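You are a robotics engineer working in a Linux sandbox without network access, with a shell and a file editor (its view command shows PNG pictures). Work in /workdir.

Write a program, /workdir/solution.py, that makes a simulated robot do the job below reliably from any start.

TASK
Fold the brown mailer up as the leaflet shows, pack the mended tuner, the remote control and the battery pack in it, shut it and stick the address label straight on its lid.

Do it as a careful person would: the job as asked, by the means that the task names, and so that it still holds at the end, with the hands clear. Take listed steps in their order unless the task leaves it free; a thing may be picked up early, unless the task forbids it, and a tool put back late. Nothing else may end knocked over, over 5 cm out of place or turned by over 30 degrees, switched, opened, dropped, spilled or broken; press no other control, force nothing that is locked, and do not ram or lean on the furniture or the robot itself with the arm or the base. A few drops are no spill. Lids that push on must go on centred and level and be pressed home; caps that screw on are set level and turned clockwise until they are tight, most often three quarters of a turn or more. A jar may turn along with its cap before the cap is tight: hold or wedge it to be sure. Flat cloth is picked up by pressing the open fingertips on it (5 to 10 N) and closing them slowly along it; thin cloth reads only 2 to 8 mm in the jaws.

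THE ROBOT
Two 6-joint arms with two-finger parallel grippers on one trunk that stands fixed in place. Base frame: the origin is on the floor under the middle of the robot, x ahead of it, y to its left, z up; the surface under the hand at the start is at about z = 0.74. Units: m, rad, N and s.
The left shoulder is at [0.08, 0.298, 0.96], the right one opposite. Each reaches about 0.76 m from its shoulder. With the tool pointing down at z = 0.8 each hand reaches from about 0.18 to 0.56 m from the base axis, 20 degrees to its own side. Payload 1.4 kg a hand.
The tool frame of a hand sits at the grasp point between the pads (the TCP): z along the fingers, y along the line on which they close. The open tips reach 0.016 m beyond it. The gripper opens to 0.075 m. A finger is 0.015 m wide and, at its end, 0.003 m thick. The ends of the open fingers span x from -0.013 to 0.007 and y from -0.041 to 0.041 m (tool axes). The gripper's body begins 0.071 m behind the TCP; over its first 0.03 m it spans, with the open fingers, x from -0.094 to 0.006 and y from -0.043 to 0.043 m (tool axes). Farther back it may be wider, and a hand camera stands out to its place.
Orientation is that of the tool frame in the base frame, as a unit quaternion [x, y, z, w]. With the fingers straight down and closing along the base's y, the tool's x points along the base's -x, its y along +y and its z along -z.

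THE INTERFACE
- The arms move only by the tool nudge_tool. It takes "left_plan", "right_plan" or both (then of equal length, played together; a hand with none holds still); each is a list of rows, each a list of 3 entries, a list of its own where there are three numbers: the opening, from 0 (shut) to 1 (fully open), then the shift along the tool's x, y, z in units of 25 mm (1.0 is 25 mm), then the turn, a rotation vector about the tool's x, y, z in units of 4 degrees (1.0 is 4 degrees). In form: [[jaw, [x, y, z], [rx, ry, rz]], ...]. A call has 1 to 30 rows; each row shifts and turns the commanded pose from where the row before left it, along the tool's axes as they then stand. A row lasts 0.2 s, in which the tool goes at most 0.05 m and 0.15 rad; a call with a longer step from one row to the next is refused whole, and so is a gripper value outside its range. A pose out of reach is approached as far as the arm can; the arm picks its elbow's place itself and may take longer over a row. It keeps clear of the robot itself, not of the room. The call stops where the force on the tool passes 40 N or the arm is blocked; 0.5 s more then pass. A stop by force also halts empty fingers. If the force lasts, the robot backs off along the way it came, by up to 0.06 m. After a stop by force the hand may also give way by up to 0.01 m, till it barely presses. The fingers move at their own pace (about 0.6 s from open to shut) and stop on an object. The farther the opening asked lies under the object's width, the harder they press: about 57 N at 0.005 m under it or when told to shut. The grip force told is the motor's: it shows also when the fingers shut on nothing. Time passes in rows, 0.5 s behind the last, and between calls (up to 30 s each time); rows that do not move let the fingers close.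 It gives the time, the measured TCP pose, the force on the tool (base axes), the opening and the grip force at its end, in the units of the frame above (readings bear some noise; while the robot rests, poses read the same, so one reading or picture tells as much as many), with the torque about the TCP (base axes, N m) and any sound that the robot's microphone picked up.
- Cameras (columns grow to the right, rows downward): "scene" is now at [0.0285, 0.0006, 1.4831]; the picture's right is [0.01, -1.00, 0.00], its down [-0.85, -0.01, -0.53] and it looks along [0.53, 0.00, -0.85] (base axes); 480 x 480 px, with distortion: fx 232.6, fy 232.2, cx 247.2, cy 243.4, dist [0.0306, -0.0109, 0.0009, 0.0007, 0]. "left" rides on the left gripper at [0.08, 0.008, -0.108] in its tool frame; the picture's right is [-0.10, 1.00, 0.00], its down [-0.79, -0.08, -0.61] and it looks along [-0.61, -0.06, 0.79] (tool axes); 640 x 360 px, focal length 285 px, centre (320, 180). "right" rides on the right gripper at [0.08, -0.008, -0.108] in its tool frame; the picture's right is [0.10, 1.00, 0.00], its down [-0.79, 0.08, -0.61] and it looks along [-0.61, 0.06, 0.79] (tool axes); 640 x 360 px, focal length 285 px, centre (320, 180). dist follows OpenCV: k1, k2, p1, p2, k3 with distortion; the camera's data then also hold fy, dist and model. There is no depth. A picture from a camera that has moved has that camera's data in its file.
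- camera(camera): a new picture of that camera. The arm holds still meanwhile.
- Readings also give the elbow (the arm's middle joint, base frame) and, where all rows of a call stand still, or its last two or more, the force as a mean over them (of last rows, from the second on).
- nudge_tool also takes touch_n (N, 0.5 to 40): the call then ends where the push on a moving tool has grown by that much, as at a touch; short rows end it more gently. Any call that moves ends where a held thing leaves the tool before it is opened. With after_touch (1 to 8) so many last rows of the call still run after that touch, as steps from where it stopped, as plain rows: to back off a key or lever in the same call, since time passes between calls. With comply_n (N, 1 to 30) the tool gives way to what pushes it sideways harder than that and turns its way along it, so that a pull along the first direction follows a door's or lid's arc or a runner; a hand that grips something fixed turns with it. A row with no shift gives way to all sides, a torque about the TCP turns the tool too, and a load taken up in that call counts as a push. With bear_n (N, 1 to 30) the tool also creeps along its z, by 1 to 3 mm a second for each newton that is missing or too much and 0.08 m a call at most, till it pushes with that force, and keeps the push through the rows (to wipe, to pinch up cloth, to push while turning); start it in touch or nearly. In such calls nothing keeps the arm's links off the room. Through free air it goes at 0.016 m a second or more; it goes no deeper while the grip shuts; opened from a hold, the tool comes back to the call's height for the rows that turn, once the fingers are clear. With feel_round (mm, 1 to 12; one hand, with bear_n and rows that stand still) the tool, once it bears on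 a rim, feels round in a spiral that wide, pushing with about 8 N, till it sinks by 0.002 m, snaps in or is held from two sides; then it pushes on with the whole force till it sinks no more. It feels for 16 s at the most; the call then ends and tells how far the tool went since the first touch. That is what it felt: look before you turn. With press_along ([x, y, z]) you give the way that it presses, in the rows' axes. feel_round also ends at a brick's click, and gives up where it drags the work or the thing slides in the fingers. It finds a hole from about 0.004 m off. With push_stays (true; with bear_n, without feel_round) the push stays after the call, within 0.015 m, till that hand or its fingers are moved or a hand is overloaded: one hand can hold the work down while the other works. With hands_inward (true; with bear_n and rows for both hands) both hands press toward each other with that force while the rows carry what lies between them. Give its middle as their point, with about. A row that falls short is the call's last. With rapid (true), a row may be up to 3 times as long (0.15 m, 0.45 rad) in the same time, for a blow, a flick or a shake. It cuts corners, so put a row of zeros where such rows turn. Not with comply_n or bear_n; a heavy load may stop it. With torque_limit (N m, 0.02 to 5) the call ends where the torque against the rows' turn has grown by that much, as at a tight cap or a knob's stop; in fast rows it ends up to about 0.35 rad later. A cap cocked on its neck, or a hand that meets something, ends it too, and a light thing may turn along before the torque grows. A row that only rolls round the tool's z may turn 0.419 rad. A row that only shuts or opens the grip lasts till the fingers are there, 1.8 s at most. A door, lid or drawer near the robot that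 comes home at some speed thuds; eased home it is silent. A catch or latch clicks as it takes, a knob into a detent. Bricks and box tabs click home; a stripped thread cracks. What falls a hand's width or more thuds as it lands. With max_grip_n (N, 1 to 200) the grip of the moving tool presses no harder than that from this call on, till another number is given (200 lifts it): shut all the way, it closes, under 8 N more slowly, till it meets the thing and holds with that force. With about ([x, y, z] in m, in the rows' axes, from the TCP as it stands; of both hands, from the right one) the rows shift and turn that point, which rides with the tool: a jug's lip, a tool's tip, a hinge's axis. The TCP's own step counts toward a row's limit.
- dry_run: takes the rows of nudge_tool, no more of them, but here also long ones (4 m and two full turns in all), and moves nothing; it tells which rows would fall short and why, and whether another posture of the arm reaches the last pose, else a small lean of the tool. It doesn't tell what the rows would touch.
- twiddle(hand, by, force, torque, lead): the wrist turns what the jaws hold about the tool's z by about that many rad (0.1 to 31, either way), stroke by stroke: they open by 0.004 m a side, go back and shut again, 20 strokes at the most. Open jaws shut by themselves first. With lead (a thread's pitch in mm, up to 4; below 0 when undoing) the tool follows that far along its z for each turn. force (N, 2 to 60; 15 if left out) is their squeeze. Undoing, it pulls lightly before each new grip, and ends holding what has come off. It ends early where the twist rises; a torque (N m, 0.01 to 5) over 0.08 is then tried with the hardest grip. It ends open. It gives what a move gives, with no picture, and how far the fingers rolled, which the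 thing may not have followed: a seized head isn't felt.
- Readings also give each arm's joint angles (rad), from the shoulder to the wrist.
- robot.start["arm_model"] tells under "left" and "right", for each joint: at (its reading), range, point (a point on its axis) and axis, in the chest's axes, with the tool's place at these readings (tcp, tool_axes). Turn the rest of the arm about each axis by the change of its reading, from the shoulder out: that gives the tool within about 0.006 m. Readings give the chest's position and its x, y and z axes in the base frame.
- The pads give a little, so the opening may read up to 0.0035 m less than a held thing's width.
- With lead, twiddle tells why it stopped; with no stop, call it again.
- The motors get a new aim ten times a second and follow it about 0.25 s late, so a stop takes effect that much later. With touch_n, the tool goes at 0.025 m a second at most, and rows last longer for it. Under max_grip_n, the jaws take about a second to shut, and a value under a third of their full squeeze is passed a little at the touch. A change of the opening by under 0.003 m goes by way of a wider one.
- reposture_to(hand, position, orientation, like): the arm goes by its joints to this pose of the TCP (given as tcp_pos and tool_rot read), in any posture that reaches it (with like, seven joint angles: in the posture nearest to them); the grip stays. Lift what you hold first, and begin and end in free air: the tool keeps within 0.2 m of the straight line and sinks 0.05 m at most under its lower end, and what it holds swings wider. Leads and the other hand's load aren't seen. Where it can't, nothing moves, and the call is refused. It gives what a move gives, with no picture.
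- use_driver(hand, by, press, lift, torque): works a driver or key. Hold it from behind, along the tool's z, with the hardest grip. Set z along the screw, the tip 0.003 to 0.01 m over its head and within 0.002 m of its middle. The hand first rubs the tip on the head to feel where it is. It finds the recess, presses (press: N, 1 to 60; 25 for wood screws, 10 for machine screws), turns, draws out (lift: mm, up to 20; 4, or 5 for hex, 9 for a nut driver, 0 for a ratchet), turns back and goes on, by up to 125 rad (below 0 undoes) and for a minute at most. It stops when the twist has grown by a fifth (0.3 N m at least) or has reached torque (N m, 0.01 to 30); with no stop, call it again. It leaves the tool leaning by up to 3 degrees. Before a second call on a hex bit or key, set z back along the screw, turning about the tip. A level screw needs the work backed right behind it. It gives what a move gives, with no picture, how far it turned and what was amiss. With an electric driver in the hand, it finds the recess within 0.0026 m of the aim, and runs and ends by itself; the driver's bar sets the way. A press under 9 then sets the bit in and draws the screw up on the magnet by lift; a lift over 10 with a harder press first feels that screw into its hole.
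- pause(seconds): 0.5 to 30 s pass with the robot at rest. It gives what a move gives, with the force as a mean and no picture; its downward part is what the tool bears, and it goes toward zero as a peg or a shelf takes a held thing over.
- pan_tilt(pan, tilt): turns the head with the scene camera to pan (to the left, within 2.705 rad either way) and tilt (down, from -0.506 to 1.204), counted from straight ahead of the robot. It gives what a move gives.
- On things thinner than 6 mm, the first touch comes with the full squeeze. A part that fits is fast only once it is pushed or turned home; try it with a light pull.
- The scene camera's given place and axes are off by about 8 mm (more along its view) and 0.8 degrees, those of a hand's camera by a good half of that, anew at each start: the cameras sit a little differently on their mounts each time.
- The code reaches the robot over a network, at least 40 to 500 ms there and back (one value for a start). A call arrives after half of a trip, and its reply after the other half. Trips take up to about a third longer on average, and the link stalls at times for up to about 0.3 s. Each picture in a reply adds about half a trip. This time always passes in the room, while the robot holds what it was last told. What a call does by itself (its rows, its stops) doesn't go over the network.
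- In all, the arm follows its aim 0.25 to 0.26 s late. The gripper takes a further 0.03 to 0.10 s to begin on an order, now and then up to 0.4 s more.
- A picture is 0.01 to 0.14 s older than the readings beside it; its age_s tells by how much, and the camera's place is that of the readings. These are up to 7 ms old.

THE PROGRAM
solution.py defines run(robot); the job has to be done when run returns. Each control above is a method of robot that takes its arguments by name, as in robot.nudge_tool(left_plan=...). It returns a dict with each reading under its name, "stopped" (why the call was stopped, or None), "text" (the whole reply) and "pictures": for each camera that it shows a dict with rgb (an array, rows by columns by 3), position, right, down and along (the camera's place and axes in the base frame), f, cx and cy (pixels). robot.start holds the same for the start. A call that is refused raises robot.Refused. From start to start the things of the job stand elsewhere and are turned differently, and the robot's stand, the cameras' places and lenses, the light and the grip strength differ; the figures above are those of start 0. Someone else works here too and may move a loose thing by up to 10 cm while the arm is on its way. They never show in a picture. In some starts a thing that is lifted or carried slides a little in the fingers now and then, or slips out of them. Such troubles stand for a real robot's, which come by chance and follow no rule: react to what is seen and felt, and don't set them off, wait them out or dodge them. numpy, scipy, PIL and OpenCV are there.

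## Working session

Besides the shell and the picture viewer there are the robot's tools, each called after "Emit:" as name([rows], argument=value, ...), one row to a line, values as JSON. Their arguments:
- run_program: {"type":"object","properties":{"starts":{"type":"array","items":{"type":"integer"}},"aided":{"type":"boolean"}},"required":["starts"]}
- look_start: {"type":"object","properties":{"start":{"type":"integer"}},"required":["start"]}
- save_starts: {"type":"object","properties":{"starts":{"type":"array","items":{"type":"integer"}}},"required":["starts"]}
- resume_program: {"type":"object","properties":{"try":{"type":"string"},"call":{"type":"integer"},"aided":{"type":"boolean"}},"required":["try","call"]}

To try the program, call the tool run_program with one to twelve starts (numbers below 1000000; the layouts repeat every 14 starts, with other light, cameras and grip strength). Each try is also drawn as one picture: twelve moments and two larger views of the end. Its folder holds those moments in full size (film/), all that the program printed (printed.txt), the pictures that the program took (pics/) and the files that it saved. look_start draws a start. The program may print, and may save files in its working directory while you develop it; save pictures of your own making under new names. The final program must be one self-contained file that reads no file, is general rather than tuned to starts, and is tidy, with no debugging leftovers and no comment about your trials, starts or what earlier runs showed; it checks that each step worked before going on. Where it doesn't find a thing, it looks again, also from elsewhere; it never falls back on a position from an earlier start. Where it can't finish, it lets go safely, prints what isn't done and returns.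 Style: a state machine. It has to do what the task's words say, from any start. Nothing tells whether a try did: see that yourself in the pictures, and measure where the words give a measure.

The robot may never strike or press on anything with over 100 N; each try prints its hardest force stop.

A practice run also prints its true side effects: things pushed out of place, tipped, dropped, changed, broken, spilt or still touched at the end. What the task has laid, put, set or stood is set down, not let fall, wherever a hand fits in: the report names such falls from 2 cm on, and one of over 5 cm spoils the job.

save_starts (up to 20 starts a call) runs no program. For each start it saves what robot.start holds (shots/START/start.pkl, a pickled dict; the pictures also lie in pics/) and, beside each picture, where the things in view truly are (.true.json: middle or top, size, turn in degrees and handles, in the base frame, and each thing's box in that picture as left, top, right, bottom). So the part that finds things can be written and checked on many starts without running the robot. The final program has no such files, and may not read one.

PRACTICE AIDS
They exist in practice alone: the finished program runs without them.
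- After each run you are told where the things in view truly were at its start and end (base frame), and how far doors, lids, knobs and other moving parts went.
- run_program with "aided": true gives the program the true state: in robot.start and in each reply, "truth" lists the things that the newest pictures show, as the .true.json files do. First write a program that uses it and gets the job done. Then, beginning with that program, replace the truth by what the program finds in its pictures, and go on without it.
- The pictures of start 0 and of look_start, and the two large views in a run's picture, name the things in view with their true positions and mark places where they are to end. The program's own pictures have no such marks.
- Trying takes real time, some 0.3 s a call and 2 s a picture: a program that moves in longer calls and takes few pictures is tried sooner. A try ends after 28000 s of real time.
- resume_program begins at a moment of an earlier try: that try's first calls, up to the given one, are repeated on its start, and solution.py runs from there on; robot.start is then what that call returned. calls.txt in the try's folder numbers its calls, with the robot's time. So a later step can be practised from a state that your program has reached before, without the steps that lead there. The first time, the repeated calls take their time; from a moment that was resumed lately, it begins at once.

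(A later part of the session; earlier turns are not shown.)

```bash
cd /workdir; cat src/g_walls.py src/h_sides.py
```

```text
# ---------------------------------------------------------------- the back and front walls

ONE_CARD = (0.0014, 0.0045)  # what the jaws read on one layer of card
LEFT_WING = ("wing", 1)


def holds(arm, widths):
    return widths[0] < arm.width < widths[1]


class Walls(Bench):
    def by_wing(self, arm, back, lid, wing, slant, jaw=0.0, push=(0, 0, 0), out=0.0, u=0.192):
        """A pinch on the hand's own wing of the lid, the fingers slanting toward the wall."""
        s, out = arm.side, out - 0.014
        pose = self.on(("wing", s), {"back": back, "lid": lid, ("wing", s): wing},
                       (u + out * sind(slant), s * (0.135 + out * cosd(slant)), CARD / 2), ori(-s * (90 + slant), 90, -s * 90), jaw)
        return pose.but(push=self.box.R @ vec(*push))

    def at_wing_edge(self, tilt, deg, along=0.0, down=0.0, beyond=0.0, above=0.0):
        """The left hand's outer finger against the edge of its wing, bent by deg, pushing along the card."""
        ray, normal = vec(0, cosd(deg), sind(deg)), vec(0, -sind(deg), cosd(deg))
        push = crease_moment(deg, 0.114) / 0.065 * normal * (along > 0) - along * ray - down * Z
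        return {self.left: self.at(vec(0.208, 0.092, 0.002 + above) + (0.065 + beyond) * ray, rot(X, -tilt) @ ori(0, 18), JAW_MAX, push, 1)}

    def on_flat_lid(self):
        return self.at((0.195, -0.025, 0.005), ori(45, 33))

    def square_blank(self):
        self.drag(self.flat_place, 0.05, 0.11, 0.004)
        return "bend_wing"

    def bend_wing(self):
        """The right hand holds the lid down. The left one lifts the wing's edge by friction, till a fingertip fits under it."""
        left, right = self.both
        edge = self.at_wing_edge
        self.move({right: self.on_flat_lid().but(0.05 * Z), **edge(10, 0, beyond=0.01, above=0.06)}, speed=0.2)
        self.locate(LEFT_WING)
        self.hold_down(right, self.on_flat_lid(), 14)
        for force in (8, 9, 7, 8, 10, 6) * 2:
            if self.folds[LEFT_WING] > 4:
                break
            self.move(edge(10, 0, beyond=0.008, above=0.025), edge(10, 0, beyond=0.006, above=0.01))
            self.move(edge(10, 0, beyond=0.006), speed=0.02)
            self.move(*[edge(10, 0, along, down) for along, down in ((1, 0), (1, 7), (2, 0), (2, 7), (force - 1, 5), (force, 2))], speed=0.04)
            self.move(edge(10, 15, force), edge(8, 34, force))
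            slipped = (left.goal.p - left.now.p) @ self.box.R[:, 1] > 0.015
            self.move(edge(10, 16, 3.0), edge(10, 16, beyond=0.012))
            if slipped:
                self.locate(LEFT_WING)
            else:
                self.folds[LEFT_WING] = 6
        require(self.folds[LEFT_WING] > 4, "the wing's edge could not be lifted from the table")
        if self.folds[LEFT_WING] < 17:
            self.move(edge(22, 0, beyond=0.005, above=0.012))
            self.move(edge(22, 0, beyond=0.002), speed=0.02)
            self.move(edge(22, 0, 2, beyond=-0.002), edge(22, 12, 4, beyond=-0.003, above=-0.008), speed=0.04, rest=0)
            self.move(edge(20, 35, 3, above=-0.012), edge(15, 62, 1, above=-0.02), speed=0.07)
            self.move(edge(15, 30, beyond=0.015))
            self.folds[LEFT_WING] = 27
        return "take_wing"

    def take_wing(self):
        left, right = self.both
        self.move({left: self.by_wing(left, 0, 0, 35, -25, 0.04, out=0.05)}, speed=0.2)
        self.locate(LEFT_WING)
        require(self.folds[LEFT_WING] > 15, "the wing does not stay bent")
        bent = max(35, self.folds[LEFT_WING])
        self.move({left: self.by_wing(left, 0, 0, bent, -25, 0.04, out=0.045).but(-0.015 * Z)})
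        self.move({left: self.by_wing(left, 0, 0, bent, -25, 0.03, out=0.02).but(-0.003 * Z)},
                  {left: self.by_wing(left, 0, 0, bent, -25, 0.012).but(0.002 * Z)}, speed=0.05)
        self.move({left: self.by_wing(left, 0, 0, 35, -25)}, speed=0.03, rest=6, max_grip_n=25)
        require(holds(left, ONE_CARD), "the wing is not between the fingers")
        self.folds[LEFT_WING] = 33
        self.let_up(right)
        return "raise_back_wall"

    def raise_back_wall(self):
        """The left hand swings lid and wall up by the wing while the right one holds the floor."""
        left, right = self.both

        def on_floor():
            return self.at((-0.015, 0.04, 0.005), ori(55, 32))

        self.move({right: on_floor().but(0.03 * Z)}, speed=0.2)
        self.hold_down(right, on_floor(), 14)
        self.move(*[{left: self.by_wing(left, back, min(10, back / 3), wing, slant, push=1.8 * vec(-sind(back), 0, cosd(back)))}
                    for back, wing, slant in ((15, 32, -22), (30, 28, -15), (50, 22, -5), (70, 10, 14), (86, 0, 30))], speed=0.06, max_grip_n=12)
        self.move({left: self.by_wing(left, 84, 3, 0, 30, push=(-1.5, 0, -4))}, max_grip_n=60, rest=3)
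        require(holds(left, ONE_CARD), "the wing slipped from the fingers")
        self.folds.update({"back": 82, "lid": 5, LEFT_WING: 2})
        self.let_up(right)
        return "set_back_wall"

    def set_back_wall(self):
        """Held by both wings the wall is bent far over, to stay up, and the lid a little back, out of the sides' way."""
        left, right = self.both

        def wings(back, lid, push=(0, 0, 0)):
            return {left: self.by_wing(left, back, lid, min(lid, 0), 30, push=push), right: self.by_wing(right, back, lid, 0, max(24, 0.29 * (back + lid)), push=push)}

        def open_at(out):
            return {right: self.by_wing(right, self.folds["back"], self.folds["lid"], 0, 28, 0.06, out=out)}

        self.move({right: self.at((-0.03, -0.1, 0.1), ori(55, 35, 30), 0.06)}, open_at(0.06), speed=0.15)
        self.locate("back")
        self.move(open_at(0.05), open_at(0), speed=0.08)
        self.grip([right], 0.0, 60, rest=5)
        require(all(holds(arm, ONE_CARD) for arm in self.both), "a wing is not between the fingers")
        self.move(wings(80, 0))
        self.box = Frame([0.405, *self.fold_place.o[1:]], self.fold_place.yaw)
        self.move(wings(80, 0), speed=0.06)
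        self.folds["back"] = 72
        self.locate("back")
        self.move(wings(85, 3, (-1.5, 0, -5)), wings(100, 8, (-2, 0, -5)), wings(118, 6, (-1.5, 0, -3.5)), wings(136, 7, (-1, 0, -2.8)), speed=0.06, rest=4)
        self.move(wings(130, -26, (-1, 0, -4)), speed=0.05, rest=3)
        self.move(wings(110, -10, (-1, 0, -2)), wings(88, -6), speed=0.06)
        self.box = self.fold_place
        self.move(wings(88, -6, (0.4, 0, 0)), speed=0.06)
        self.move({left: self.by_wing(left, 86, -7, 0, 30, 0.06)}, rest=4, max_grip_n=200)
        self.move({left: self.by_wing(left, 88, -7, 0, 25, 0.06, out=0.052)}, {left: self.at((-0.03, 0.17, 0.15), ori(-75, 40), JAW_MAX)}, speed=0.15)
        self.folds.update({"back": 84, "lid": -7, LEFT_WING: -3})
        return "raise_front_wall"

    def raise_front_wall(self):
        """The right hand lifts its side of the mailer by the wing, so that the left one can take the front wall and turn it up."""
        left, right = self.both

        def lifted(deg, down=0.0):
            pose, pivot, turn = self.by_wing(right, 87, -6, 0, 23), self.box.out((0, 0.16, 0)), rot(self.box.R[:, 0], -deg)
            return {right: Pose(pivot + turn @ (pose.p - pivot), turn @ pose.R, 0.0, -down * Z)}

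        def under(u, z, tilt, jaw=JAW_MAX):
            return {left: self.at((u, 0.035, z), rot(Y, -tilt) @ ori(-90, 38), jaw, finger=-1)}

        def wall_at(deg, jaw=0.0, down=0.0):
            return {left: self.at((-0.064 - 0.044 * cosd(deg), 0.04, 0.002 + 0.044 * sind(deg)), rot(Y, deg - 90) @ ori(-90, 38), jaw, -down * Z)}

        self.move(under(-0.16, 0.11, 15), speed=0.2)
        self.locate("back")
        self.move(lifted(0), lifted(20), speed=0.06)
        self.move(under(-0.165, 0.055, 18), under(-0.158, 0.022, 26), speed=0.08)
        self.move(under(-0.114, 0.022, 42), speed=0.06)
        self.move({**lifted(9), **under(-0.104, 0.027, 42, 0.05)}, {**lifted(0, 3), **under(-0.098, 0.032, 42, 0.02)}, speed=0.05)
        self.move(wall_at(48), rest=4, max_grip_n=40)
        require(holds(left, (ONE_CARD[0], 0.01)), "the front wall is not between the fingers")
        self.move(wall_at(60, down=2), wall_at(75, down=3), wall_at(92, down=4), speed=0.06, max_grip_n=200)
        require(holds(left, ONE_CARD), "the front wall slipped from the fingers")
        self.move({right: self.by_wing(right, 80, -6, 0, 23, 0.07)}, rest=3)
        self.move({right: self.by_wing(right, 82, -6, 10, 23, 0.07, out=0.055)}, {right: self.at((0.01, -0.19, 0.13), ori(70, 48, 20), 0.06)}, speed=0.15)
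        self.folds.update({"front": 89, "back": 71})
        self.locate("back")
        require(self.folds["back"] > 58, "the back wall does not stay up")
        if not self.lies_at(self.fold_place):
            self.slide([left], self.fold_place)
        self.bear_on(left, 8)
        return "hold_right_ears"


# ---------------------------------------------------------------- the ears and the side walls

THREE_CARDS = (0.007, 0.0115)
EAR_PUSH = {  # where an ear is pushed, and the fingers' lean and pitch by the ear's angle
    "front": (-0.104, {-10: (46, 24), 60: (56, 22), 120: (62, 12), 165: (66, 3)}),
    "back": (0.095, {-10: (46, 15), 30: (56, 15), 90: (63, 20), 135: (67, 26), 165: (67, 31)})}


def sideways(s, lean, pitch):
    """Fingers pitched forward and leaned so that they point in from the side s."""
    return rot(X, -s * lean) @ ori(0, pitch)


def rolled(s, outer, over):
    """The folds of a side whose top and inner wall together have come over by an angle."""
    return {("outer", s): outer, ("top", s): min(over, 95), ("inner", s): max(over - 95, 0)}


class Sides(Walls):
    def beside(self, arm, u, v, z, lean, pitch, jaw=0.0, push=(0, 0, 0)):
        return {arm: self.at((u, arm.side * v, z), sideways(arm.side, lean, pitch), jaw, push)}

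    def astride(self, arm, jaw=0.0, down=0.0, lean=0.0, up=0.0, u=-0.038, pitch=38):
        """The fingers deep on both sides of the hand's own side of the mailer, the palm's edge on its top."""
        s, R = arm.side, ori(0, pitch)
        tip = vec(u, -s * 0.003, 0.069) + R @ vec(-0.006, 0, 0.077 - up)
        return {arm: self.at(s * 0.103 * Y + rot(X, -s * lean) @ tip, rot(X, -s * 1.15 * lean) @ R, jaw, -down * Z)}

    def by_wall(self, arm, jaw=0.0, down=0.0, lean=0.0, up=0.0):
        """A pinch on the middle of the hand's own finished side wall."""
        s = arm.side
        return {arm: self.at(vec(0.01, s * 0.104, up) + rot(X, -s * lean) @ vec(0, -s * 0.0045, 0.028), rot(X, -s * 1.1 * lean) @ ori(0, 38), jaw, -down * Z)}

    def on_ear(self, arm, wall, deg, load=1.0, radius=0.041):
        s, (u, leans) = arm.side, EAR_PUSH[wall]
        turn, shift = placement((wall + " ear", s), {wall: self.folds[wall], (wall + " ear", s): deg})
        R = sideways(s, *[np.interp(deg, list(leans), column) for column in zip(*leans.values())])
        return {arm: self.at(turn @ vec(u, s * (0.1005 + radius), -0.005) + shift, R, 0.0, load * crease_moment(deg, 0.067) / radius * turn[:, 2])}

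    def fold_ear(self, arm, wall, to=174):
        """An ear is folded in; it springs back by about half."""
        ear, rest = (wall + " ear", arm.side), 0.53 * (to - 8)
        for _ in range(2):
            now = self.folds[ear]
            if now > rest - 10:
                return
            self.move(self.beside(arm, 0.0, 0.18, 0.07, 50, 15), self.on_ear(arm, wall, now - 15, 0, 0.08), self.on_ear(arm, wall, now - 30, 0, 0.075), speed=0.15)
            self.locate("back")
            self.move(self.on_ear(arm, wall, now - 30, 0))
            self.move(*[self.on_ear(arm, wall, deg) for deg in np.linspace(now, to, 9)], speed=0.07)
            self.move(*[self.on_ear(arm, wall, deg, load) for deg, load in zip(np.linspace(to, rest - 35, 6), (0.8, 0.6, 0.3, 0, 0, 0))])
            self.folds[ear] = rest
            self.locate(ear)
        require(self.folds[ear] > rest - 18, "an ear does not stay folded")

    def hold_right_ears(self):
        """The right hand folds its ears in and takes both between its fingers, which holds the two walls up."""
        left, right = self.both
        self.fold_ear(right, "front")
        self.fold_ear(right, "back", 130)
        self.move(self.beside(right, -0.005, 0.17, 0.08, 45, 25), self.beside(right, -0.01, 0.13, 0.105, 10, 35, 0.07), self.beside(right, -0.01, 0.112, 0.105, 0, 38, 0.07))
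        self.locate("back")
        self.move(self.beside(right, 0.03, 0.11, 0.036, 0, 50, 0.07), speed=0.08)
        self.move(self.beside(right, 0.032, 0.1, 0.032, 0, 50, 0.007), rest=3, speed=0.012)
        self.move(self.astride(right, 0.007, pitch=52), self.astride(right, 0.007, 6, pitch=54), speed=0.025)
        self.move({left: left.goal.but(jaw=0.04)}, rest=4, max_grip_n=200)
        self.move({left: left.goal.but(self.box.R @ vec(0, 0.03, 0.06))})
        return "square_back_wall"

    def square_back_wall(self):
        """The left hand pulls the lid upright by its wing; then the right one clamps its ears."""
        left, right = self.both

        def round_wing(back, jaw, out=0.0, wing=20):
            return {left: self.by_wing(left, back, self.folds["lid"], wing, 18, jaw, out=out)}

        self.move({left: self.at((-0.02, 0.17, 0.14), ori(-70, 45), 0.06)}, round_wing(self.folds["back"], 0.06, 0.055), speed=0.15)
        self.locate("front", "back")
        require(self.folds["front"] > 78, "the front wall fell back")
        self.move(round_wing(self.folds["back"], 0.06, 0.045), round_wing(self.folds["back"], 0.06, wing=12), speed=0.08)
        self.move(round_wing(92, 0.006, wing=0), speed=0.04, rest=2)
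        self.folds["back"] = 89
        for _ in range(3):
            self.locate("back")
            if self.folds["back"] > 87:
                break
            self.move({left: left.goal.but(-0.12 * cosd(self.folds["back"]) * self.box.R[:, 0])}, speed=0.04)
        self.move(self.astride(right, 0.007, 8), speed=0.025)
        self.grip([right], 0.0)
        require(holds(right, ONE_CARD), "the ears are not between the fingers")
        self.move({**self.astride(right, down=9), **round_wing(89, 0.05, wing=3)}, rest=3)
        self.move(round_wing(89, 0.05, 0.055), {left: self.at((0.0, 0.19, 0.11), ori(-70, 50, -30))}, speed=0.15)
        self.locate("front", "back")
        require(min(self.folds["front"], self.folds["back"]) > 80, "the ears do not hold the walls up")
        return "roll_left_side"

    def raise_side(self, arm, hold):
        """The holding hand tips the mailer so that the other one gets under the side, and raises it."""
        s = arm.side

        def on_outer(deg, lean, radius, load=1.0):
            turn, shift = placement(("outer", s), {("outer", s): deg})
            return {arm: self.at(turn @ vec(-0.01, s * (0.103 + radius), -0.004) + shift, sideways(s, lean, 22), 0.0, load * 0.14 / radius * turn[:, 2])}

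        self.move(self.beside(arm, 0.0, 0.18, 0.085, 45, 20), self.beside(arm, 0.03, 0.268, 0.1, 28, 20))
        self.locate()
        self.move(hold(14), speed=0.05)
        self.move(self.beside(arm, 0.03, 0.268, 0.05, 28, 20), self.beside(arm, 0.02, 0.225, 0.048, 40, 22), speed=0.06)
        self.move({**hold(10), **self.beside(arm, 0.0, 0.185, 0.042, 58, 22)}, {**hold(0), **on_outer(42, 68, 0.065)}, speed=0.05)
        self.folds["outer", s] = 38
        self.locate(("outer", s))
        require(self.folds["outer", s] > 20, "the finger did not get under the side")
        self.move(on_outer(58, 68, 0.06), on_outer(75, 70, 0.056), on_outer(88, 70, 0.056), speed=0.05)
        self.move(on_outer(55, 70, 0.06, 0), speed=0.06)
        self.folds["outer", s] = 54

    def roll_side(self, arm):
        """One finger leads the inner wall over and down; the other one backs the outer wall, and the two close on them."""
        s = arm.side

        def lead(outer, over, radius, lean, force):
            turn, shift = placement(("inner", s), rolled(s, outer, over))
            return {arm: self.at(turn @ vec(-0.016, s * (0.1833 + radius), -0.002) + shift, sideways(s, lean, 24), 0.06, force * turn[:, 2], -s)}

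        def span(over, below, radius):
            inside = folded(("inner", s), rolled(s, 90, over), (-0.01, s * (0.1833 + radius), -CARD / 2))
            outside = folded(("outer", s), rolled(s, 90, over), (-0.01, s * (0.1766 - below), 0))
            gap = outside - inside
            lean = np.degrees(np.arctan2(-gap[2], s * gap[1]))
            return {arm: self.at((inside + outside) / 2, sideways(s, lean, 22), np.linalg.norm(gap), -2 * Z)}

        self.move(lead(52, 0, 0.035, 72, 0), speed=0.06, rest=2)
        self.locate(("outer", s))
        self.move(lead(70, 0, 0.036, 72, 1), lead(90, 0, 0.036, 72, 2), lead(90, 35, 0.038, 68, 3), lead(90, 70, 0.042, 45, 3), speed=0.05)
        self.folds.update({("outer", s): 90, ("top", s): 60, ("inner", s): 12})
        self.locate(("top", s))
        self.move(span(95, 0.022, 0.045), span(120, 0.026, 0.048), speed=0.04, max_grip_n=40)
        self.move(span(150, 0.035, 0.048), span(180, 0.045, 0.045), speed=0.04)
        self.grip([arm], 0.0, 40)
        require(holds(arm, THREE_CARDS), "the inner wall did not come down against the ears")
        self.folds.update({("top", s): 90, ("inner", s): 90})

    def latch_side(self, arm, clicks):
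        """The palm presses the rolled side down till its tabs click into the floor, at last with the other hand off, so that the walls can settle."""
        def clicks_under(force):
            self.move(self.astride(arm, 0.013, force, u=-0.028), speed=0.04)
            self.grip([arm], 0.0, 40)
            self.grip([arm], 0.013, rest=4)
            return self.clicks >= clicks + 2

        self.grip([arm], 0.011)
        self.locate()
        self.move(self.astride(arm, 0.011, up=0.02, u=-0.028), speed=0.05)
        self.move(self.astride(arm, 0.011, u=-0.028), self.astride(arm, 0.011, 6, u=-0.028), speed=0.025)
        latched = any(clicks_under(force) for force in (11, 14))
        self.leave_wall(self.other(arm))
        require(latched or any(clicks_under(force) for force in (14, 17, 20, 22, 22)), "the side's tabs did not click home")
        self.move(self.astride(arm, 0.013, u=-0.028, up=0.004), speed=0.05)

    def leave_wall(self, arm):
        self.let_go([arm], 0.04)
        self.move({arm: arm.goal.but(self.box.R @ vec(-0.025, 0, 0.085))}, speed=0.08)

    def roll_left_side(self):
        left, right = self.both
        clicks = self.clicks
        self.fold_ear(left, "front")
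        self.fold_ear(left, "back")
        self.raise_side(left, lambda lean: self.astride(right, down=9, lean=lean))
        self.roll_side(left)
        self.latch_side(left, clicks)
        return "change_sides"

    def change_sides(self):
        left = self.left
        self.grip([left], 0.04)
        self.move(self.by_wall(left, 0.04), speed=0.06)
        self.locate()
        self.move(self.by_wall(left, 0.03))
        self.grip([left], 0.0)
        require(holds(left, THREE_CARDS), "the side wall is not between the fingers")
        self.move(self.by_wall(left, up=0.002))
        self.slide([left], self.second_place)
        self.move(self.by_wall(left, down=12))
        self.locate(("front ear", -1), ("back ear", -1))
        return "roll_right_side"

    def roll_right_side(self):
        left, right = self.both
        clicks = self.clicks
        self.fold_ear(right, "front")
        self.fold_ear(right, "back")
        self.raise_side(right, lambda lean: self.by_wall(left, down=4 if lean else 12, lean=lean))
        self.roll_side(right)
        self.latch_side(right, clicks)
        self.leave_wall(right)
        self.locate()
        return "pack"
```

```bash
cd /workdir; cat src/dev.py; cat tv.py te.py; cat lib.py; cat src/exp62.py
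```

```text
# ---------------------------------------------------------------- development helpers
import pickle, time, io
_cks = open('cks.pkl', 'wb')
np.set_printoptions(precision=4, suppress=True, linewidth=220)
SHORT = {'front wall': 'F', 'back wall': 'B', 'lid': 'Lid', 'tuck flap': 'T', 'left front ear': 'lfe', 'right front ear': 'rfe', 'left back ear': 'lbe', 'right back ear': 'rbe',
         'left outer wall': 'lo', 'left wall top': 'lt', 'left inner wall': 'li', 'right outer wall': 'ro', 'right wall top': 'rt', 'right inner wall': 'ri', 'left lid wing': 'lw', 'right lid wing': 'rw'}
TR = {}
FRESH = set()
_log = open('log.txt', 'w')
_print = print
def print(*a):
    _print(*a, file=_log, flush=True)
def note(r):
    FRESH.clear()
    for t in r.get('truth') or []:
        TR[t['name']] = t; FRESH.add(t['name'])
    extra = [l for l in r['text'].split('\n') if not l.startswith(('t:', 'left_', 'right_', 'chest', 'head', 'left joints', 'right joints', 'taken', 'stops so far'))]
    if extra: print('   !!', ' | '.join(extra)[:400])
_take = Body.take
def take(self, r):
    _take(self, r); note(r)
    for a in self.arms.values():
        if getattr(a, 'miss', 0) > 0.002: print('   !! miss', a.hand, round(a.miss * 1000), np.degrees(a.q_goal).round().astype(int)); a.miss = 0
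    b = io.BytesIO(); keep = self.__dict__.pop('views', None); _P(b).dump((self, dict(TR), self.robot.n))
    if keep is not None: self.views = keep
    pickle.dump((self.robot.n, b.getvalue()), _cks); _cks.flush()
    if HALT and r['stopped'] and ('limit' in r['text'] or 'blocked' in r['text']): show(self, 'HALT'); raise SystemExit
HALT = False
Body.take = take
def true_box():
    t = TR['brown mailer']
    return vec(*t['centre'][:2], 0.74), rot(Z, t['yaw'] + 90)
def show(b, tag='', who='lr'):
    t = TR['brown mailer']; o, R = b.box.o, b.box.R
    s = ' '.join(f"{v}={TR['brown mailer ' + k]['now']:.0f}" for k, v in SHORT.items() if 'brown mailer ' + k in FRESH and abs(TR['brown mailer ' + k]['now'] - SHOWN.get(k, 0)) > 1.2 and not SHOWN.update({k: TR['brown mailer ' + k]['now']}))
    f = lambda v: '(' + ','.join(f'{round(x * 1000)}' for x in v) + ')'
    print(f"#{b.robot.n} {tag}: {f(t['centre'][:2])}y{t['yaw'] + 90:.0f}{' t%d' % t['tilt'] if t['tilt'] else ''} {s} |", ' '.join(f"{a.hand[0]}e{f(R.T @ (a.now.p - a.goal.p))}F{f(R.T @ a.force / 1000)}" + (f'w{a.width * 1000:.1f}' if 0.0005 < a.width < 0.015 else '') for a in b.arms.values() if a.hand[0] in who))
SHOWN = {}
def cal_report(j):
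    print('box', j.box.o, j.box.yaw, 'true', TR.get('brown mailer'))
    print([(len(v.seen[0]), round(float(np.median(abs(line_misses(v, j.box, v.seen)))), 1)) for v in j.views])
    for a in j.arms.values():
        v = next(v for v in j.views if v.arm is a)
        print(a.hand, np.degrees(a.offset).round(1), (a.errors[6:12] * 1000).round(1), (v.project(finger_corners(v.width), *v.mounted()) - j.tips[a]).ravel().round(1))
class Spy:
    def __init__(s, robot): s.r = robot; s.n = 0; s.start = robot.start; s.Refused = robot.Refused; note(robot.start)
    def __getattr__(s, k):
        def f(**kw):
            s.n += 1
            r = getattr(s.r, k)(**kw)
            if k == 'camera': note(r)
            return r
        return f
class _P(pickle.Pickler):
    def persistent_id(s, o):
        if isinstance(o, Spy): return 'robot'
        if isinstance(o, type) and o.__module__ == Spy.__module__ and globals().get(o.__name__) is o: return o.__name__
def freeze(o, name):
    with open(name, 'wb') as f: _P(f).dump(o)
def thaw(name, robot=None):
    u = pickle.Unpickler.__new__(type('U', (pickle.Unpickler,), {'persistent_load': lambda s, k: robot if k == 'robot' else globals()[k]}))
    u.__init__(open(name, 'rb') if isinstance(name, str) else io.BytesIO(name)); return u.load()
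def ck(j, name):
    freeze((j, dict(TR), j.robot.n), f'ck_{name}.pkl'); print(f'## checkpoint {name}: call {j.robot.n} t {j.reply["t"]}')
def stored(path, call):
    f = open(f'/workdir/runs/{path}/cks.pkl', 'rb'); got = None
    while f.peek(1):
        n, b = pickle.load(f)
        if n <= call: got = b
    return got
def resume(robot, path, call=None):
    spy = Spy(robot); fresh = dict(TR)
    j, tr, spy.n = thaw(stored(path, call) if call else '/workdir/runs/' + path + '.pkl', spy); TR.update(tr); TR.update(fresh)
    spy.n = call or spy.n; j.__dict__.pop('views', None)
    if hasattr(type(robot), 'adopt'): robot.adopt(j)
    return j
def retrack(j):
    if hasattr(type(j.robot.r),'adopt'): return
    t=TR['brown mailer']
    if not hasattr(j,'bias'): j.bias=(j.box.o[:2]-t['centre'][:2],j.box.yaw-t['yaw'])
    j.box=Frame([*(j.bias[0]+t['centre'][:2]),TABLE],j.bias[1]+t['yaw'])

import sys
_move = Body.move
def move(self, *keys, **kw):
    fr = sys._getframe(1)
    while fr.f_code.co_name in ('move', 'grip'): fr = fr.f_back
    try: _move(self, *keys, **kw)
    finally:
        if self.box is not None and TR: show(self, f'{fr.f_code.co_name}+{fr.f_lineno - fr.f_code.co_firstlineno}', ''.join(a.hand[0] for a in self.both if any(a in k for k in keys)))
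Body.move = move
def mocked(j): return hasattr(type(j.robot.r), 'adopt')
def true_name(k):
    n, s = (k, 0) if isinstance(k, str) else k
    return 'brown mailer ' + {0: '', 1: 'left ', -1: 'right '}[s] + {'front': 'front wall', 'back': 'back wall', 'tuck': 'tuck flap', 'outer': 'outer wall', 'top': 'wall top', 'inner': 'inner wall', 'wing': 'lid wing'}.get(n, n)
_data = open('looks.pkl', 'wb')
def true_locate(j, *loose):
    seen, views = set(), []
    for a in (j.left, j.right, None):
        v = j.look(a); seen |= FRESH; v.rgb = cv2.imencode('.jpg', v.rgb, [cv2.IMWRITE_JPEG_QUALITY, 97])[1]; views.append(v)
    fr = sys._getframe(1); b = io.BytesIO(); keep = j.__dict__.pop('views', None)
    _P(b).dump((j, views, loose, {k: TR[k] for k in seen}))
    pickle.dump((j.robot.n, f'{fr.f_code.co_name}+{fr.f_lineno - fr.f_code.co_firstlineno}', b.getvalue()), _data); _data.flush()
    retrack(j)
    for k in loose:
        if mocked(j): continue
        if true_name(k) in seen: j.folds[k] = TR[true_name(k)]['now']
        else: print('   (no truth for', k, ')')
Bench.locate = true_locate
def true_places(j):
    j.look(); retrack(j); t = TR['address label']; F = Frame(t['centre'], t['yaw'] + 90)
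    y = max(-0.05, F.out([(-0.028, 0.059, 0), (0.092, 0.059, 0)])[:, 1].max() + 0.285)
    j.flat_place = Frame([np.clip(j.box.o[0], 0.33, 0.36), y, TABLE], 0); j.fold_place = Frame([0.44, y, TABLE], 55 * y); j.second_place = Frame([0.435, min(y + 0.08, 0.17), TABLE], 0)
Job.choose_places = true_places
def machine(j, state, until=()):
    global holds
    if mocked(j):
        holds = lambda *a: True
        globals()['require'] = lambda *a: None
        Body.clicks = property(lambda s: s.robot.n, lambda s, v: None)
    while state not in until:
        print(f'## {state} call {j.robot.n} t {j.reply["t"]:.0f}')
        try: state = getattr(j, state)()
        except Failed as why:
            print('## FAILED', why); j.look(); j.look(j.left); j.look(j.right); return
    print(f'## {state} call {j.robot.n} t {j.reply["t"]:.0f}')
from lib import *
import lib
def load(b):
    j,views,loose,tr=thaw(b)
    parts=[SLAB]+j.left.parts()+j.right.parts()
    for v in views:
        v.rgb=cv2.imdecode(v.rgb,1); v.robot=grown(silhouette(v,parts),8 if isinstance(v,HandView) else 3)&(v.rgb[...,0]<1.5*v.rgb[...,2]+10)
    return j,views,loose,tr
def truth(j,tr):
    t=tr['brown mailer'];f=dict(j.folds)
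    for k in f:
        if true_name(k) in tr: f[k]=tr[true_name(k)]['now']
    B=Frame([*t['centre'][:2],TABLE],t['yaw']+90)
    return B,f
def draw(v,B,f,col=(0,255,0),im=None):
    if im is None:
        im=np.clip(v.rgb*1.25,0,255).astype(np.uint8);im[v.robot]//=2
    S=Shape(f);p=S.points[S.seen_from(B.into(v.p),np.ones(len(S.points),bool))];uv=v.project(B.out(p));uv=uv[v.inside(uv,2)].round().astype(int)
    im[uv[:,1],uv[:,0]]=col
    if isinstance(v,HandView): im[uv[:,1]+1,uv[:,0]]=col;im[uv[:,1],uv[:,0]+1]=col;im[uv[:,1]+1,uv[:,0]+1]=col
    return im
def row(views,ims,B):
    c=views[2].project(B.out((0.04,0,0.05))).astype(int)
    return np.hstack([ims[0][::-1,::-1],ims[1][::-1,::-1],cv2.resize(ims[2][c[1]-60:c[1]+60,c[0]-90:c[0]+90],None,fx=3,fy=3,interpolation=cv2.INTER_CUBIC)])
def scene_cal(run):
    p=sorted(lib._g.glob(f'/workdir/runs/{run}/pics/*_scene.png'))[1]
    d=json.load(open(p[:-3]+'json'));d['rgb']=cv2.imread(p)[...,::-1];v=View(d)
    B=thaw(next(looks(run))[2])[0].box
    assert read_blank(v,B)
    return v.p,v.R
def cal_views(run):
    calls=[int(l.split()[0].strip('.:')) for l in open(f'/workdir/runs/{run}/calls.txt') if 'camera' in l and l.split()[0].strip('.:').isdigit()]
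    pics=sorted(lib._g.glob(f'/workdir/runs/{run}/pics/*.png'))[3:]
    j=thaw(next(looks(run))[2])[0];views=[]
    for n,p in list(zip(calls,pics))[1:13]:
        d=json.load(open(p[:-3]+'json'));d['rgb']=cv2.imread(p)[...,::-1].copy();h=p.split('_')[-1][:-4]
        v=HandView(d,thaw(stored(run,n))[0].arms[h]);v.arm=j.arms[h];v.place();views.append(v)
    return j,views

def prepared(run):
    c=f'/tmp/cal_{run}.pkl'
    if not os.path.exists(c):
        j=thaw(next(looks(run))[2])[0]
        pickle.dump(getattr(j,'head',None) or scene_cal(run),open(c,'wb'))
    head=pickle.load(open(c,'rb'))
    for n,tag,b in looks(run):
        j,views,loose,tr=load(b);views[2].p,views[2].R=head;B,f=truth(j,tr);B=Frame(B.o+[*j.bias[0],0],B.yaw)
        yield n,tag,j,views,loose,tr,B,f
def track(j,M,loose):
    loose={k:(12 if k in('back','front') else 32) for k in loose} if not isinstance(loose,dict) else loose
    B,f=search_mailer(M,j.box,j.folds,loose)
    return fit_mailer(M,B,f)
"""te.py RUN... : tracker against truth"""
from tv import *
cv2.setNumThreads(1)
for r in sys.argv[1:]:
    E=[];t=time.time()
    for n,tag,j,views,loose,tr,T,tf in prepared(r):
        B,f,q=track(j,[EdgeMap(v) for v in views],loose)
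        e=np.r_[T.into(B.o)[:2]*1e3,B.yaw-T.yaw];p=np.r_[T.into(j.box.o)[:2]*1e3,j.box.yaw-T.yaw];E.append(np.r_[e,q])
        fe={k:(round(j.folds[k]),round(f[k]),round(tf[k])) for k in f if true_name(k) in tr and (k in loose and abs(f[k]-tf[k])>(3 if k in('back','front') else 7))}
        if np.abs(e*[1,1,2]).max()>4 or fe: print(' ',n,tag,'err',e.round(1),'prior',p.round(),'q',round(q,2),'tilt',tr['brown mailer']['tilt'],fe or '')
    E=np.array(E);print(r,len(E),'median',np.median(abs(E),0).round(2),'minq',E[:,3].min().round(2),'s/look',round((time.time()-t)/len(E),2))
"""offline access to the program's code: from lib import *"""
import os,sys
os.makedirs('/tmp/lib',exist_ok=True); _d=os.getcwd(); os.chdir('/tmp/lib')
import glob as _g
_src=''.join(open(f).read() for f in sorted(_g.glob('/workdir/src/[a-z]_*.py'))+['/workdir/src/dev.py'])
exec(compile(_src,'src','exec')); os.chdir(_d); print=_print
def save(img,name='/workdir/v/a.png'):
    if os.path.exists(name): os.remove(name)
    cv2.imwrite(name,np.ascontiguousarray(img[...,::-1]) if img.ndim==3 else img)
def grid(ims,cols):
    h=max(i.shape[0] for i in ims);w=max(i.shape[1] for i in ims);rows=-(-len(ims)//cols)
    o=np.zeros((rows*h,cols*w,3),np.uint8)
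    for k,i in enumerate(ims):
        if i.ndim==2:i=np.dstack([i]*3)
        o[k//cols*h:k//cols*h+i.shape[0],k%cols*w:k%cols*w+i.shape[1]]=i
    return o
import json
def shot(n):
    st=pickle.load(open(f'/workdir/shots/{n}/start.pkl','rb'));T={}
    for c in ['scene','left','right']:
        for t in json.load(open(f'/workdir/shots/{n}/pics/000_{c}.true.json'))['things']: T[t['name']]=t
    t=T['brown mailer'];return st,T,Frame([*t['centre'][:2],0.74],t['yaw']+90)
def topview(v,B,us,vs,step,z=0.0):
    u,w=np.meshgrid(np.arange(us[1],us[0],-step),np.arange(vs[1],vs[0],-step),indexing='ij')
    return v.warp(B.out(np.stack([u,w,np.full_like(u,z)],-1))).copy()
def looks(run):
    f=open(f'/workdir/runs/{run}/looks.pkl','rb')
    while f.peek(1): yield pickle.load(f)
def run(robot):
    t=robot.start['t']
    for path,call in (('083_start5',219),('083_start0',309),('083_start12',236)):
        j=resume(robot,path,call)
        if abs(j.reply['t']-t)<0.3: break
    try: j.latch_side(j.left,0)
    except Failed as e: print('FAILED',e); return
    machine(j,'change_sides',('pack',))
```

```bash
cd /workdir; cat old/exp40.py; echo -----; cat old/g_lid.py; echo ----; cat old/exp41.py; echo -----; cat old/exp42.py; echo -----; cat old/exp44.py; echo -----; cat old/exp54.py
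```

```text
def shift(j,H,to):
    up=0.08*Z-0.01*j.box.R[:,0]
    j.move({H:j.at((-0.02,H.side*0.2,0.13),ori(0,38),0.04)},{H:by_wall(j,H,jaw=0.04).but(up)},speed=0.2);j.move({H:by_wall(j,H,jaw=0.04)},speed=0.08)
    j.move({H:by_wall(j,H)},rest=3,max_grip_n=200);show(j,f'held {H.width}')
    j.box=to;j.move({H:by_wall(j,H).but(0.002*Z)},speed=0.06);j.move({H:by_wall(j,H,jaw=0.035)},rest=3)
    j.move({H:by_wall(j,H,jaw=0.035).but(0.08*Z-0.01*j.box.R[:,0])},speed=0.1);j.move({H:j.at((-0.04,H.side*0.22,0.13),ori(0,38),0.04)},{H:j.parked(H)},speed=0.2);j.look();show(j,'moved');retrack(j)
def run(robot):
    j=resume(robot,'062_start12',234)
    L,R=j.left,j.right;retrack(j)
    hub=Pose((0.28,0.32,0.88),ori(-10,5),0.075);via=j.at((-0.06,0.21,0.13),ori(-60,5),0.075);j.move({L:via},{L:hub},speed=0.2)
    for name,turn,width,pitch,pp,u,v,lean in (('mended tuner',0,0.054,20,20,0.024,0.03,-12),('battery pack',90,0.054,35,23,0.024,-0.048,-12)):
        t=TR[name];yaw=wrap(t['yaw']+turn,180)
        grip=Pose([*t['centre'][:2],TABLE+0.004+0.006*sind(pitch)],ori(yaw,pitch),min(JAW_MAX,width+0.03))
        j.move({L:grip.but(0.07*Z)},speed=0.2);j.look(L);j.move({L:grip.but(0.015*Z)},speed=0.08);j.move({L:grip},speed=0.025)
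        j.move({L:grip.but(jaw=0)},rest=3,max_grip_n=200);show(j,f'grip {L.width}','l')
        put=j.at((u,v,CARD+0.003+0.006*sind(pitch)+width/2*abs(sind(lean))),rot(Y,lean)@ori(-90,pp));up=0.11*Z-0.5*u*j.box.R[:,0]
        j.move({L:grip.but(0.05*Z,jaw=0)},{L:hub.but(jaw=0)},{L:via.but(jaw=0)},{L:put.but(up)},speed=0.15);show(j,f'over {L.width}','l')
        j.move({L:put.but(0.1*up)},speed=0.08);j.move({L:put},speed=0.025);show(j,f'down {L.width}','l')
        j.move({L:put.but(jaw=width+0.005)},rest=3);j.move({L:put.but(up,jaw=width+0.005)},speed=0.1);j.look(L);show(j,'up','l')
        print(name,j.box.into(TR[name]['centre']),TR[name]['yaw']-j.box.yaw);retrack(j)
        j.move({L:via},{L:hub},speed=0.2)
    j.move({L:j.parked(L)},speed=0.2);j.look();retrack(j)
    shift(j,R,Frame([0.45,0,TABLE],0))
-----


def wing(j, A, th, lid, ph, al, jaw=0.0, push=(0, 0, 0), out=0.0, a=0.192, w=0.042):
    s = A.side
    out -= 0.014
    P = j.on(('wing', s), {'back': th, 'lid': lid, ('wing', s): ph}, (a + out * sind(al), s * (0.092 + w + out * cosd(al)), 0.0015), ori(-s * (90 + al), 90, -s * 90), jaw)
    return P.but(push=j.box.R @ vec(*push))


def on_tuck(j, A, lid, ta, load=1.0, r=0.045):
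    Rp, t = placement('tuck', {'back': 89, 'lid': lid, 'tuck': ta})
    R = rot(Y, np.interp(lid + ta, (35, 160), (5, -20))) @ ori(-A.side * 90, 50)
    return j.at(Rp @ vec(0.262 + r, A.side * 0.03, -0.003) + t, R, 0, load * crease_moment(max(ta, 0), 0.176) / r * Rp[:, 2])


def on_wing(j, A, lid, ph, load=1.0, down=0.0, w=0.04):
    s = A.side
    Rp, t = placement(('wing', s), {'back': 89, 'lid': lid, ('wing', s): ph})
    R = ori(-s * np.interp(ph, (45, 110), (92, 78)), 68)
    return j.at(Rp @ vec(0.222, s * (0.092 + w), -0.003) + t, R, 0, load * 0.125 / w * Rp[:, 2] - down * Z)


def over_ridge(j, A, lid, ta, r, b, down=0.0, up=0.0):
    f = {'back': 89, 'lid': lid, 'tuck': ta}
    P, Q = folded('tuck', f, (0.262 + r, A.side * 0.025, -0.001)), folded('lid', f, (0.262 - b, A.side * 0.025, -0.003))
    d = Q - P
    return j.at((P + Q) / 2 + up * Z, rot(Y, -np.degrees(np.arctan2(d[2], d[0]))) @ ori(-A.side * 90, 35), np.linalg.norm(d), -down * Z)


def cup(j, A, lid, v, al=12, jaw=0.042, inward=0.0, closing=0.0, a=0.215, gap=0.0):
    s = A.side
    return j.on('lid', {'back': 89, 'lid': lid}, (a, s * v, jaw / 2 - gap), ori(-s * (90 + al), 90, -s * 90), jaw, (0, -s * inward, closing))


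def by_tuck(j, A, lid, ta, jaw=0.0, out=0.0, down=0.0, al=0, r=0.04, flip=1):
    s = A.side
    P = j.on('tuck', {'back': 89, 'lid': lid, 'tuck': ta}, (0.262 + r + out * sind(al), s * (0.064 + out * cosd(al)), 0.0015), ori(-s * (90 + al), 90, -s * 90 * flip), jaw)
    return P.but(push=-down * Z)
----
def run(robot):
    j=resume(robot,'063_start12',270)
    L,R=j.left,j.right;retrack(j);LR=(L,R)
    def W(A,lid,ph,al=45,jaw=0,down=0,out=0,inward=0): return wing(j,A,87,lid,ph,al,jaw,(0,-A.side*inward,-down),out,a=0.216,w=0.044)
    j.move({A:W(A,0,0,40,0.05,out=0.06) for A in LR},speed=0.2);j.move({A:W(A,0,0,45,0.05) for A in LR},speed=0.08)
    j.move({A:W(A,0,0) for A in LR},rest=4,max_grip_n=60);show(j,f'pinch {L.width} {R.width}')
    j.move(*[{L:W(L,5,ph,down=2),R:W(R,5,20,down=2)} for ph in (35,70,95,125)],speed=0.06);show(j,'twisted')
    j.move({L:W(L,5,95,down=2)},{L:W(L,5,66,down=2)},*[{R:W(R,5,ph,down=2)} for ph in (45,70,95,125)],speed=0.06);show(j,'twisted')
    j.move({R:W(R,5,95)},{A:W(A,5,62) for A in LR},speed=0.08);j.move({A:W(A,5,62,jaw=0.03) for A in LR},rest=4,max_grip_n=200)
    j.move({A:W(A,5,62,jaw=0.03,out=0.06) for A in LR},{L:by_tuck(j,L,0,0,0.05,0.06,al=30,r=0.03),R:cup(j,R,5,0.17)});j.look();retrack(j);show(j,'off')
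    T=lambda ta,jaw=0,out=0,down=0: by_tuck(j,L,0,ta,jaw,out,down,al=30,r=0.03)
    j.move({L:T(0,0.05)},speed=0.08);j.move({L:T(0)},rest=4,max_grip_n=60);show(j,f'pinch {L.width}')
    j.move(*[{L:T(ta,down=3)} for ta in (0,25,50,70,88)],speed=0.06);j.look();show(j,'tuck')
    j.move({L:T(65,down=1)},{L:T(42)},speed=0.08);j.move({L:T(42,0.03)},rest=4,max_grip_n=200)
    j.move({L:T(42,0.03,0.08)},{L:cup(j,L,5,0.17)});j.look();retrack(j);show(j,'off')
    j.move({A:cup(j,A,3,0.125,gap=0.006,jaw=0.048,a=0.21) for A in LR})
    j.move({A:cup(j,A,3,0.09,gap=0.006,jaw=0.048,inward=1.5,a=0.21) for A in LR},{A:cup(j,A,5,0.07,inward=3,a=0.21) for A in LR},speed=0.04);j.look();show(j,'cups');retrack(j)
    for lid in (20,38,55):
        j.move({A:cup(j,A,lid,0.07,inward=3,closing=1.4,a=0.215,jaw=0.038) for A in LR},speed=0.04);show(j,f'lid{lid}')
    j.move({A:cup(j,A,55,0.1,a=0.215,jaw=0.038) for A in LR},{A:cup(j,A,55,0.15,a=0.215,jaw=0.038) for A in LR},speed=0.05);j.look();show(j,'free')
-----
def run(robot):
    j=resume(robot,'064_start12',289)
    L,R=j.left,j.right;retrack(j);LR=(L,R)
    C=lambda lid,v,front,gap,**k:{A:cup(j,A,lid,v,al=16,jaw=front+gap,gap=gap,a=0.212,**k) for A in LR}
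    j.move(C(0,0.13,0.036,0.03))
    j.move(C(0,0.1,0.038,0.03,inward=1),C(0,0.082,0.038,0.02,inward=2),C(3,0.07,0.036,0.002,inward=3),speed=0.04);j.look();show(j,'cups');retrack(j)
    for lid in (20,38,55):
        j.move(C(lid,0.07,0.036,0.0,inward=3,closing=1.4),speed=0.04);show(j,f'lid{lid}')
    j.look()
    j.move(C(55,0.1,0.036,0),C(55,0.15,0.036,0),speed=0.05);j.look();show(j,'free')
-----
def run(robot):
    j=resume(robot,'065_start12',295)
    L,R=j.left,j.right;j.look();retrack(j);LR=(L,R)
    C=lambda A,lid,v,front,gap,**k:cup(j,A,lid,v,al=16,jaw=front+gap,gap=gap,a=0.212,**k)
    def O(lid,ta,r,b,gap=0.0,load=0.0,down=0.0,jaw=None,gap2=0.0):
        f={'back':90,'lid':lid,'tuck':ta}
        P,Q=folded('tuck',f,(0.262+r,-0.02,-0.001-gap)),folded('lid',f,(0.262-b,-0.02,-0.002-gap-gap2));d=Q-P
        F=load*0.2/r*placement('tuck',f)[0][:,2]
        return {L:j.at((P+Q)/2,rot(Y,-np.degrees(np.arctan2(d[2],d[0])))@ori(-90,35),np.linalg.norm(d) if jaw is None else jaw,F-down*Z),
                R:C(R,lid,0.066,0.004,-0.004).but(push=-j.box.R@F*(1,1,0.6)-1.5*Z)}
    j.move({A:C(A,50,0.068,0.034,0,inward=3,closing=1.4) for A in LR},speed=0.04)
    j.move({R:C(R,50,0.066,0.004,-0.004,inward=3,closing=1.4)},speed=0.02,rest=4,max_grip_n=60);j.look();show(j,f'sandwich {R.width}');retrack(j)
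    j.move({L:C(L,50,0.1,0.036,0),R:O(50,0,1,1)[R]},{L:C(L,50,0.15,0.036,0)},speed=0.05);j.look();show(j,'free');retrack(j)
    j.move({L:j.at((-0.02,0.15,0.18),ori(-90,60),0.06)},O(50,38,0.048,0.015,0.02),speed=0.15);j.look(L);show(j,'over')
    j.move(O(50,38,0.048,0.015,gap2=0.008),speed=0.05)
    for k in ((50,60,0.048,0.02,0,0.5),(50,80,0.046,0.025,0,0.9),(52,100,0.042,0.032,0,1),(55,120,0.038,0.035,0,0.4),(68,112,0.038,0.035,0,0,2)):
        j.move(O(*k,gap2=0.008*(k[1]<90)),speed=0.04);j.look(L);show(j,f'{k[:2]} {L.width}')
    j.move({R:C(R,68,0.068,0.016,0)},rest=3);j.move({R:C(R,68,0.13,0.016,0)},speed=0.06);j.look(L);show(j,'R out');retrack(j)
    j.move({L:O(69,96,0.03,0.035,0,0,3,0.058)[L]},rest=3,max_grip_n=200);j.look(L);show(j,'open','l')
    def top(lid,down): return j.at(folded('lid',{'back':90,'lid':lid},(0.227,0,-0.003)),ori(-90,35),0.06,(0,0,-down),1)
    for lid,d in ((80,3),(90,4),(90,9)):
        j.move({L:top(lid,d)},speed=0.03);j.look(L);show(j,f'press {lid}','l')
    j.move({L:top(90,0)},{L:top(90,0).but(0.07*Z)},speed=0.04);j.look(L);j.look();show(j,'off','l')
-----
HALT=False
def run(robot):
    j=resume(robot,'068_start12',331);L,R=j.left,j.right
    j.look();retrack(j)
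    def top(z=0.08,n=0): return {A:j.at((0.0,A.side*0.07,z),ori(-A.side*50,25),0,(0,0,-n)) for A in (L,R)}
    j.move(top(0.14),top(0.1),max_grip_n=200);j.move(top(),top(n=4),speed=0.025)
    a=j.box;keys=[]
    for s in np.linspace(0,1,6)[1:]:
        j.box=Frame(a.o+s*(vec(0.45,-0.06,TABLE)-a.o),a.yaw+s*(22-a.yaw));keys.append(top(n=4))
    j.move(*keys,speed=0.05);j.move(top(),top(0.15));j.move({L:j.parked(L),R:Pose((0.3,-0.36,0.92),ori(0,10),0.04)},speed=0.2);j.look();retrack(j)
    t=TR['address label'];TR.setdefault('label feeder',t);F=Frame(t['centre'],t['yaw']+90);F=Frame(F.out([-0.0167,0,0]),F.yaw)
    y,d=0.038,(0,-0.8,1);fl=1;print(j.box.o,j.box.yaw)
    def P(an,be,jaw=0,push=(0,0,0),r=0.018,by=(0,0,0)):
        Rt=F.R@rot(Y,be)@ori(0,90,90*fl);f=-np.sign(Rt[:,1]@F.R@vec(sind(be),0,cosd(be)));d=vec(-cosd(an),0,sind(an))
        return Pose(F.out((r+0.014)*d+by+y*Y)+0.014*Rt[:,2]-f*jaw/2*Rt[:,1],Rt,jaw,F.R@vec(*push))
    def see(tag,A=R):
        j.look(A);print(j.robot.n,tag,F.into(R.now.p),(F.R.T@R.force).round(),L.force,[(TR[k]['centre'],TR[k]['tilt'],TR[k]['yaw']) for k in ('address label','brown mailer') if k in FRESH])
        return abs(TR['address label']['tilt']-TR['label feeder']['tilt'])>3 or TR['label feeder']['tilt']>15
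    j.move({R:P(10,70,0.04,by=(-0.03,0,0.04))},{R:P(10,70,0.04,by=(-0.03,0,0.002))},max_grip_n=200)
    j.move(*[{R:P(an,70,0.04)} for an in (14,30,45,65)],speed=0.03)
    j.move({R:P(70,70)},speed=0.02,rest=3)
    j.move({R:P(75,75,0,16*unit(d))},speed=0.04,rest=3);see('peel')
    j.move({R:P(75,75,by=(0,0,0.1))});see('up')
    F=Frame(j.box.out((-0.0167,-0.02,0.086)),j.box.yaw)
    def Q(u,v,z=0.0): return j.at((u,v-0.02,0.083+z),ori(-75,40))
    j.move({R:P(45,45,by=(0.02,0,0.08))},{L:Q(0.03,0.06,0.05).but(jaw=0.07)});see('over',L);j.look()
    for be,x,z in ((45,0.032,0.056),(45,0.026,0.046),(45,0.012,0.032),(45,0.003,0.016),(45,0,0.004)):
        j.move({R:P(be,be,by=(x,0,z))},speed=0.03);see(z,L)
    j.move({L:Q(0.02,0.0,0.03)});j.hold_down(L,Q(0.02,0.0),5);see('press',R)
    j.move({R:P(45,45,0.012,by=(0,0,0.004))},speed=0.03,rest=3);see('open',R)
    j.move({R:P(42,45,0.012,r=0.05)},speed=0.03);see('out',R)
    j.move({R:P(60,55,0.012,r=0.09)});see('out',R)
    j.let_up(L,0.06);see('up',R)
```

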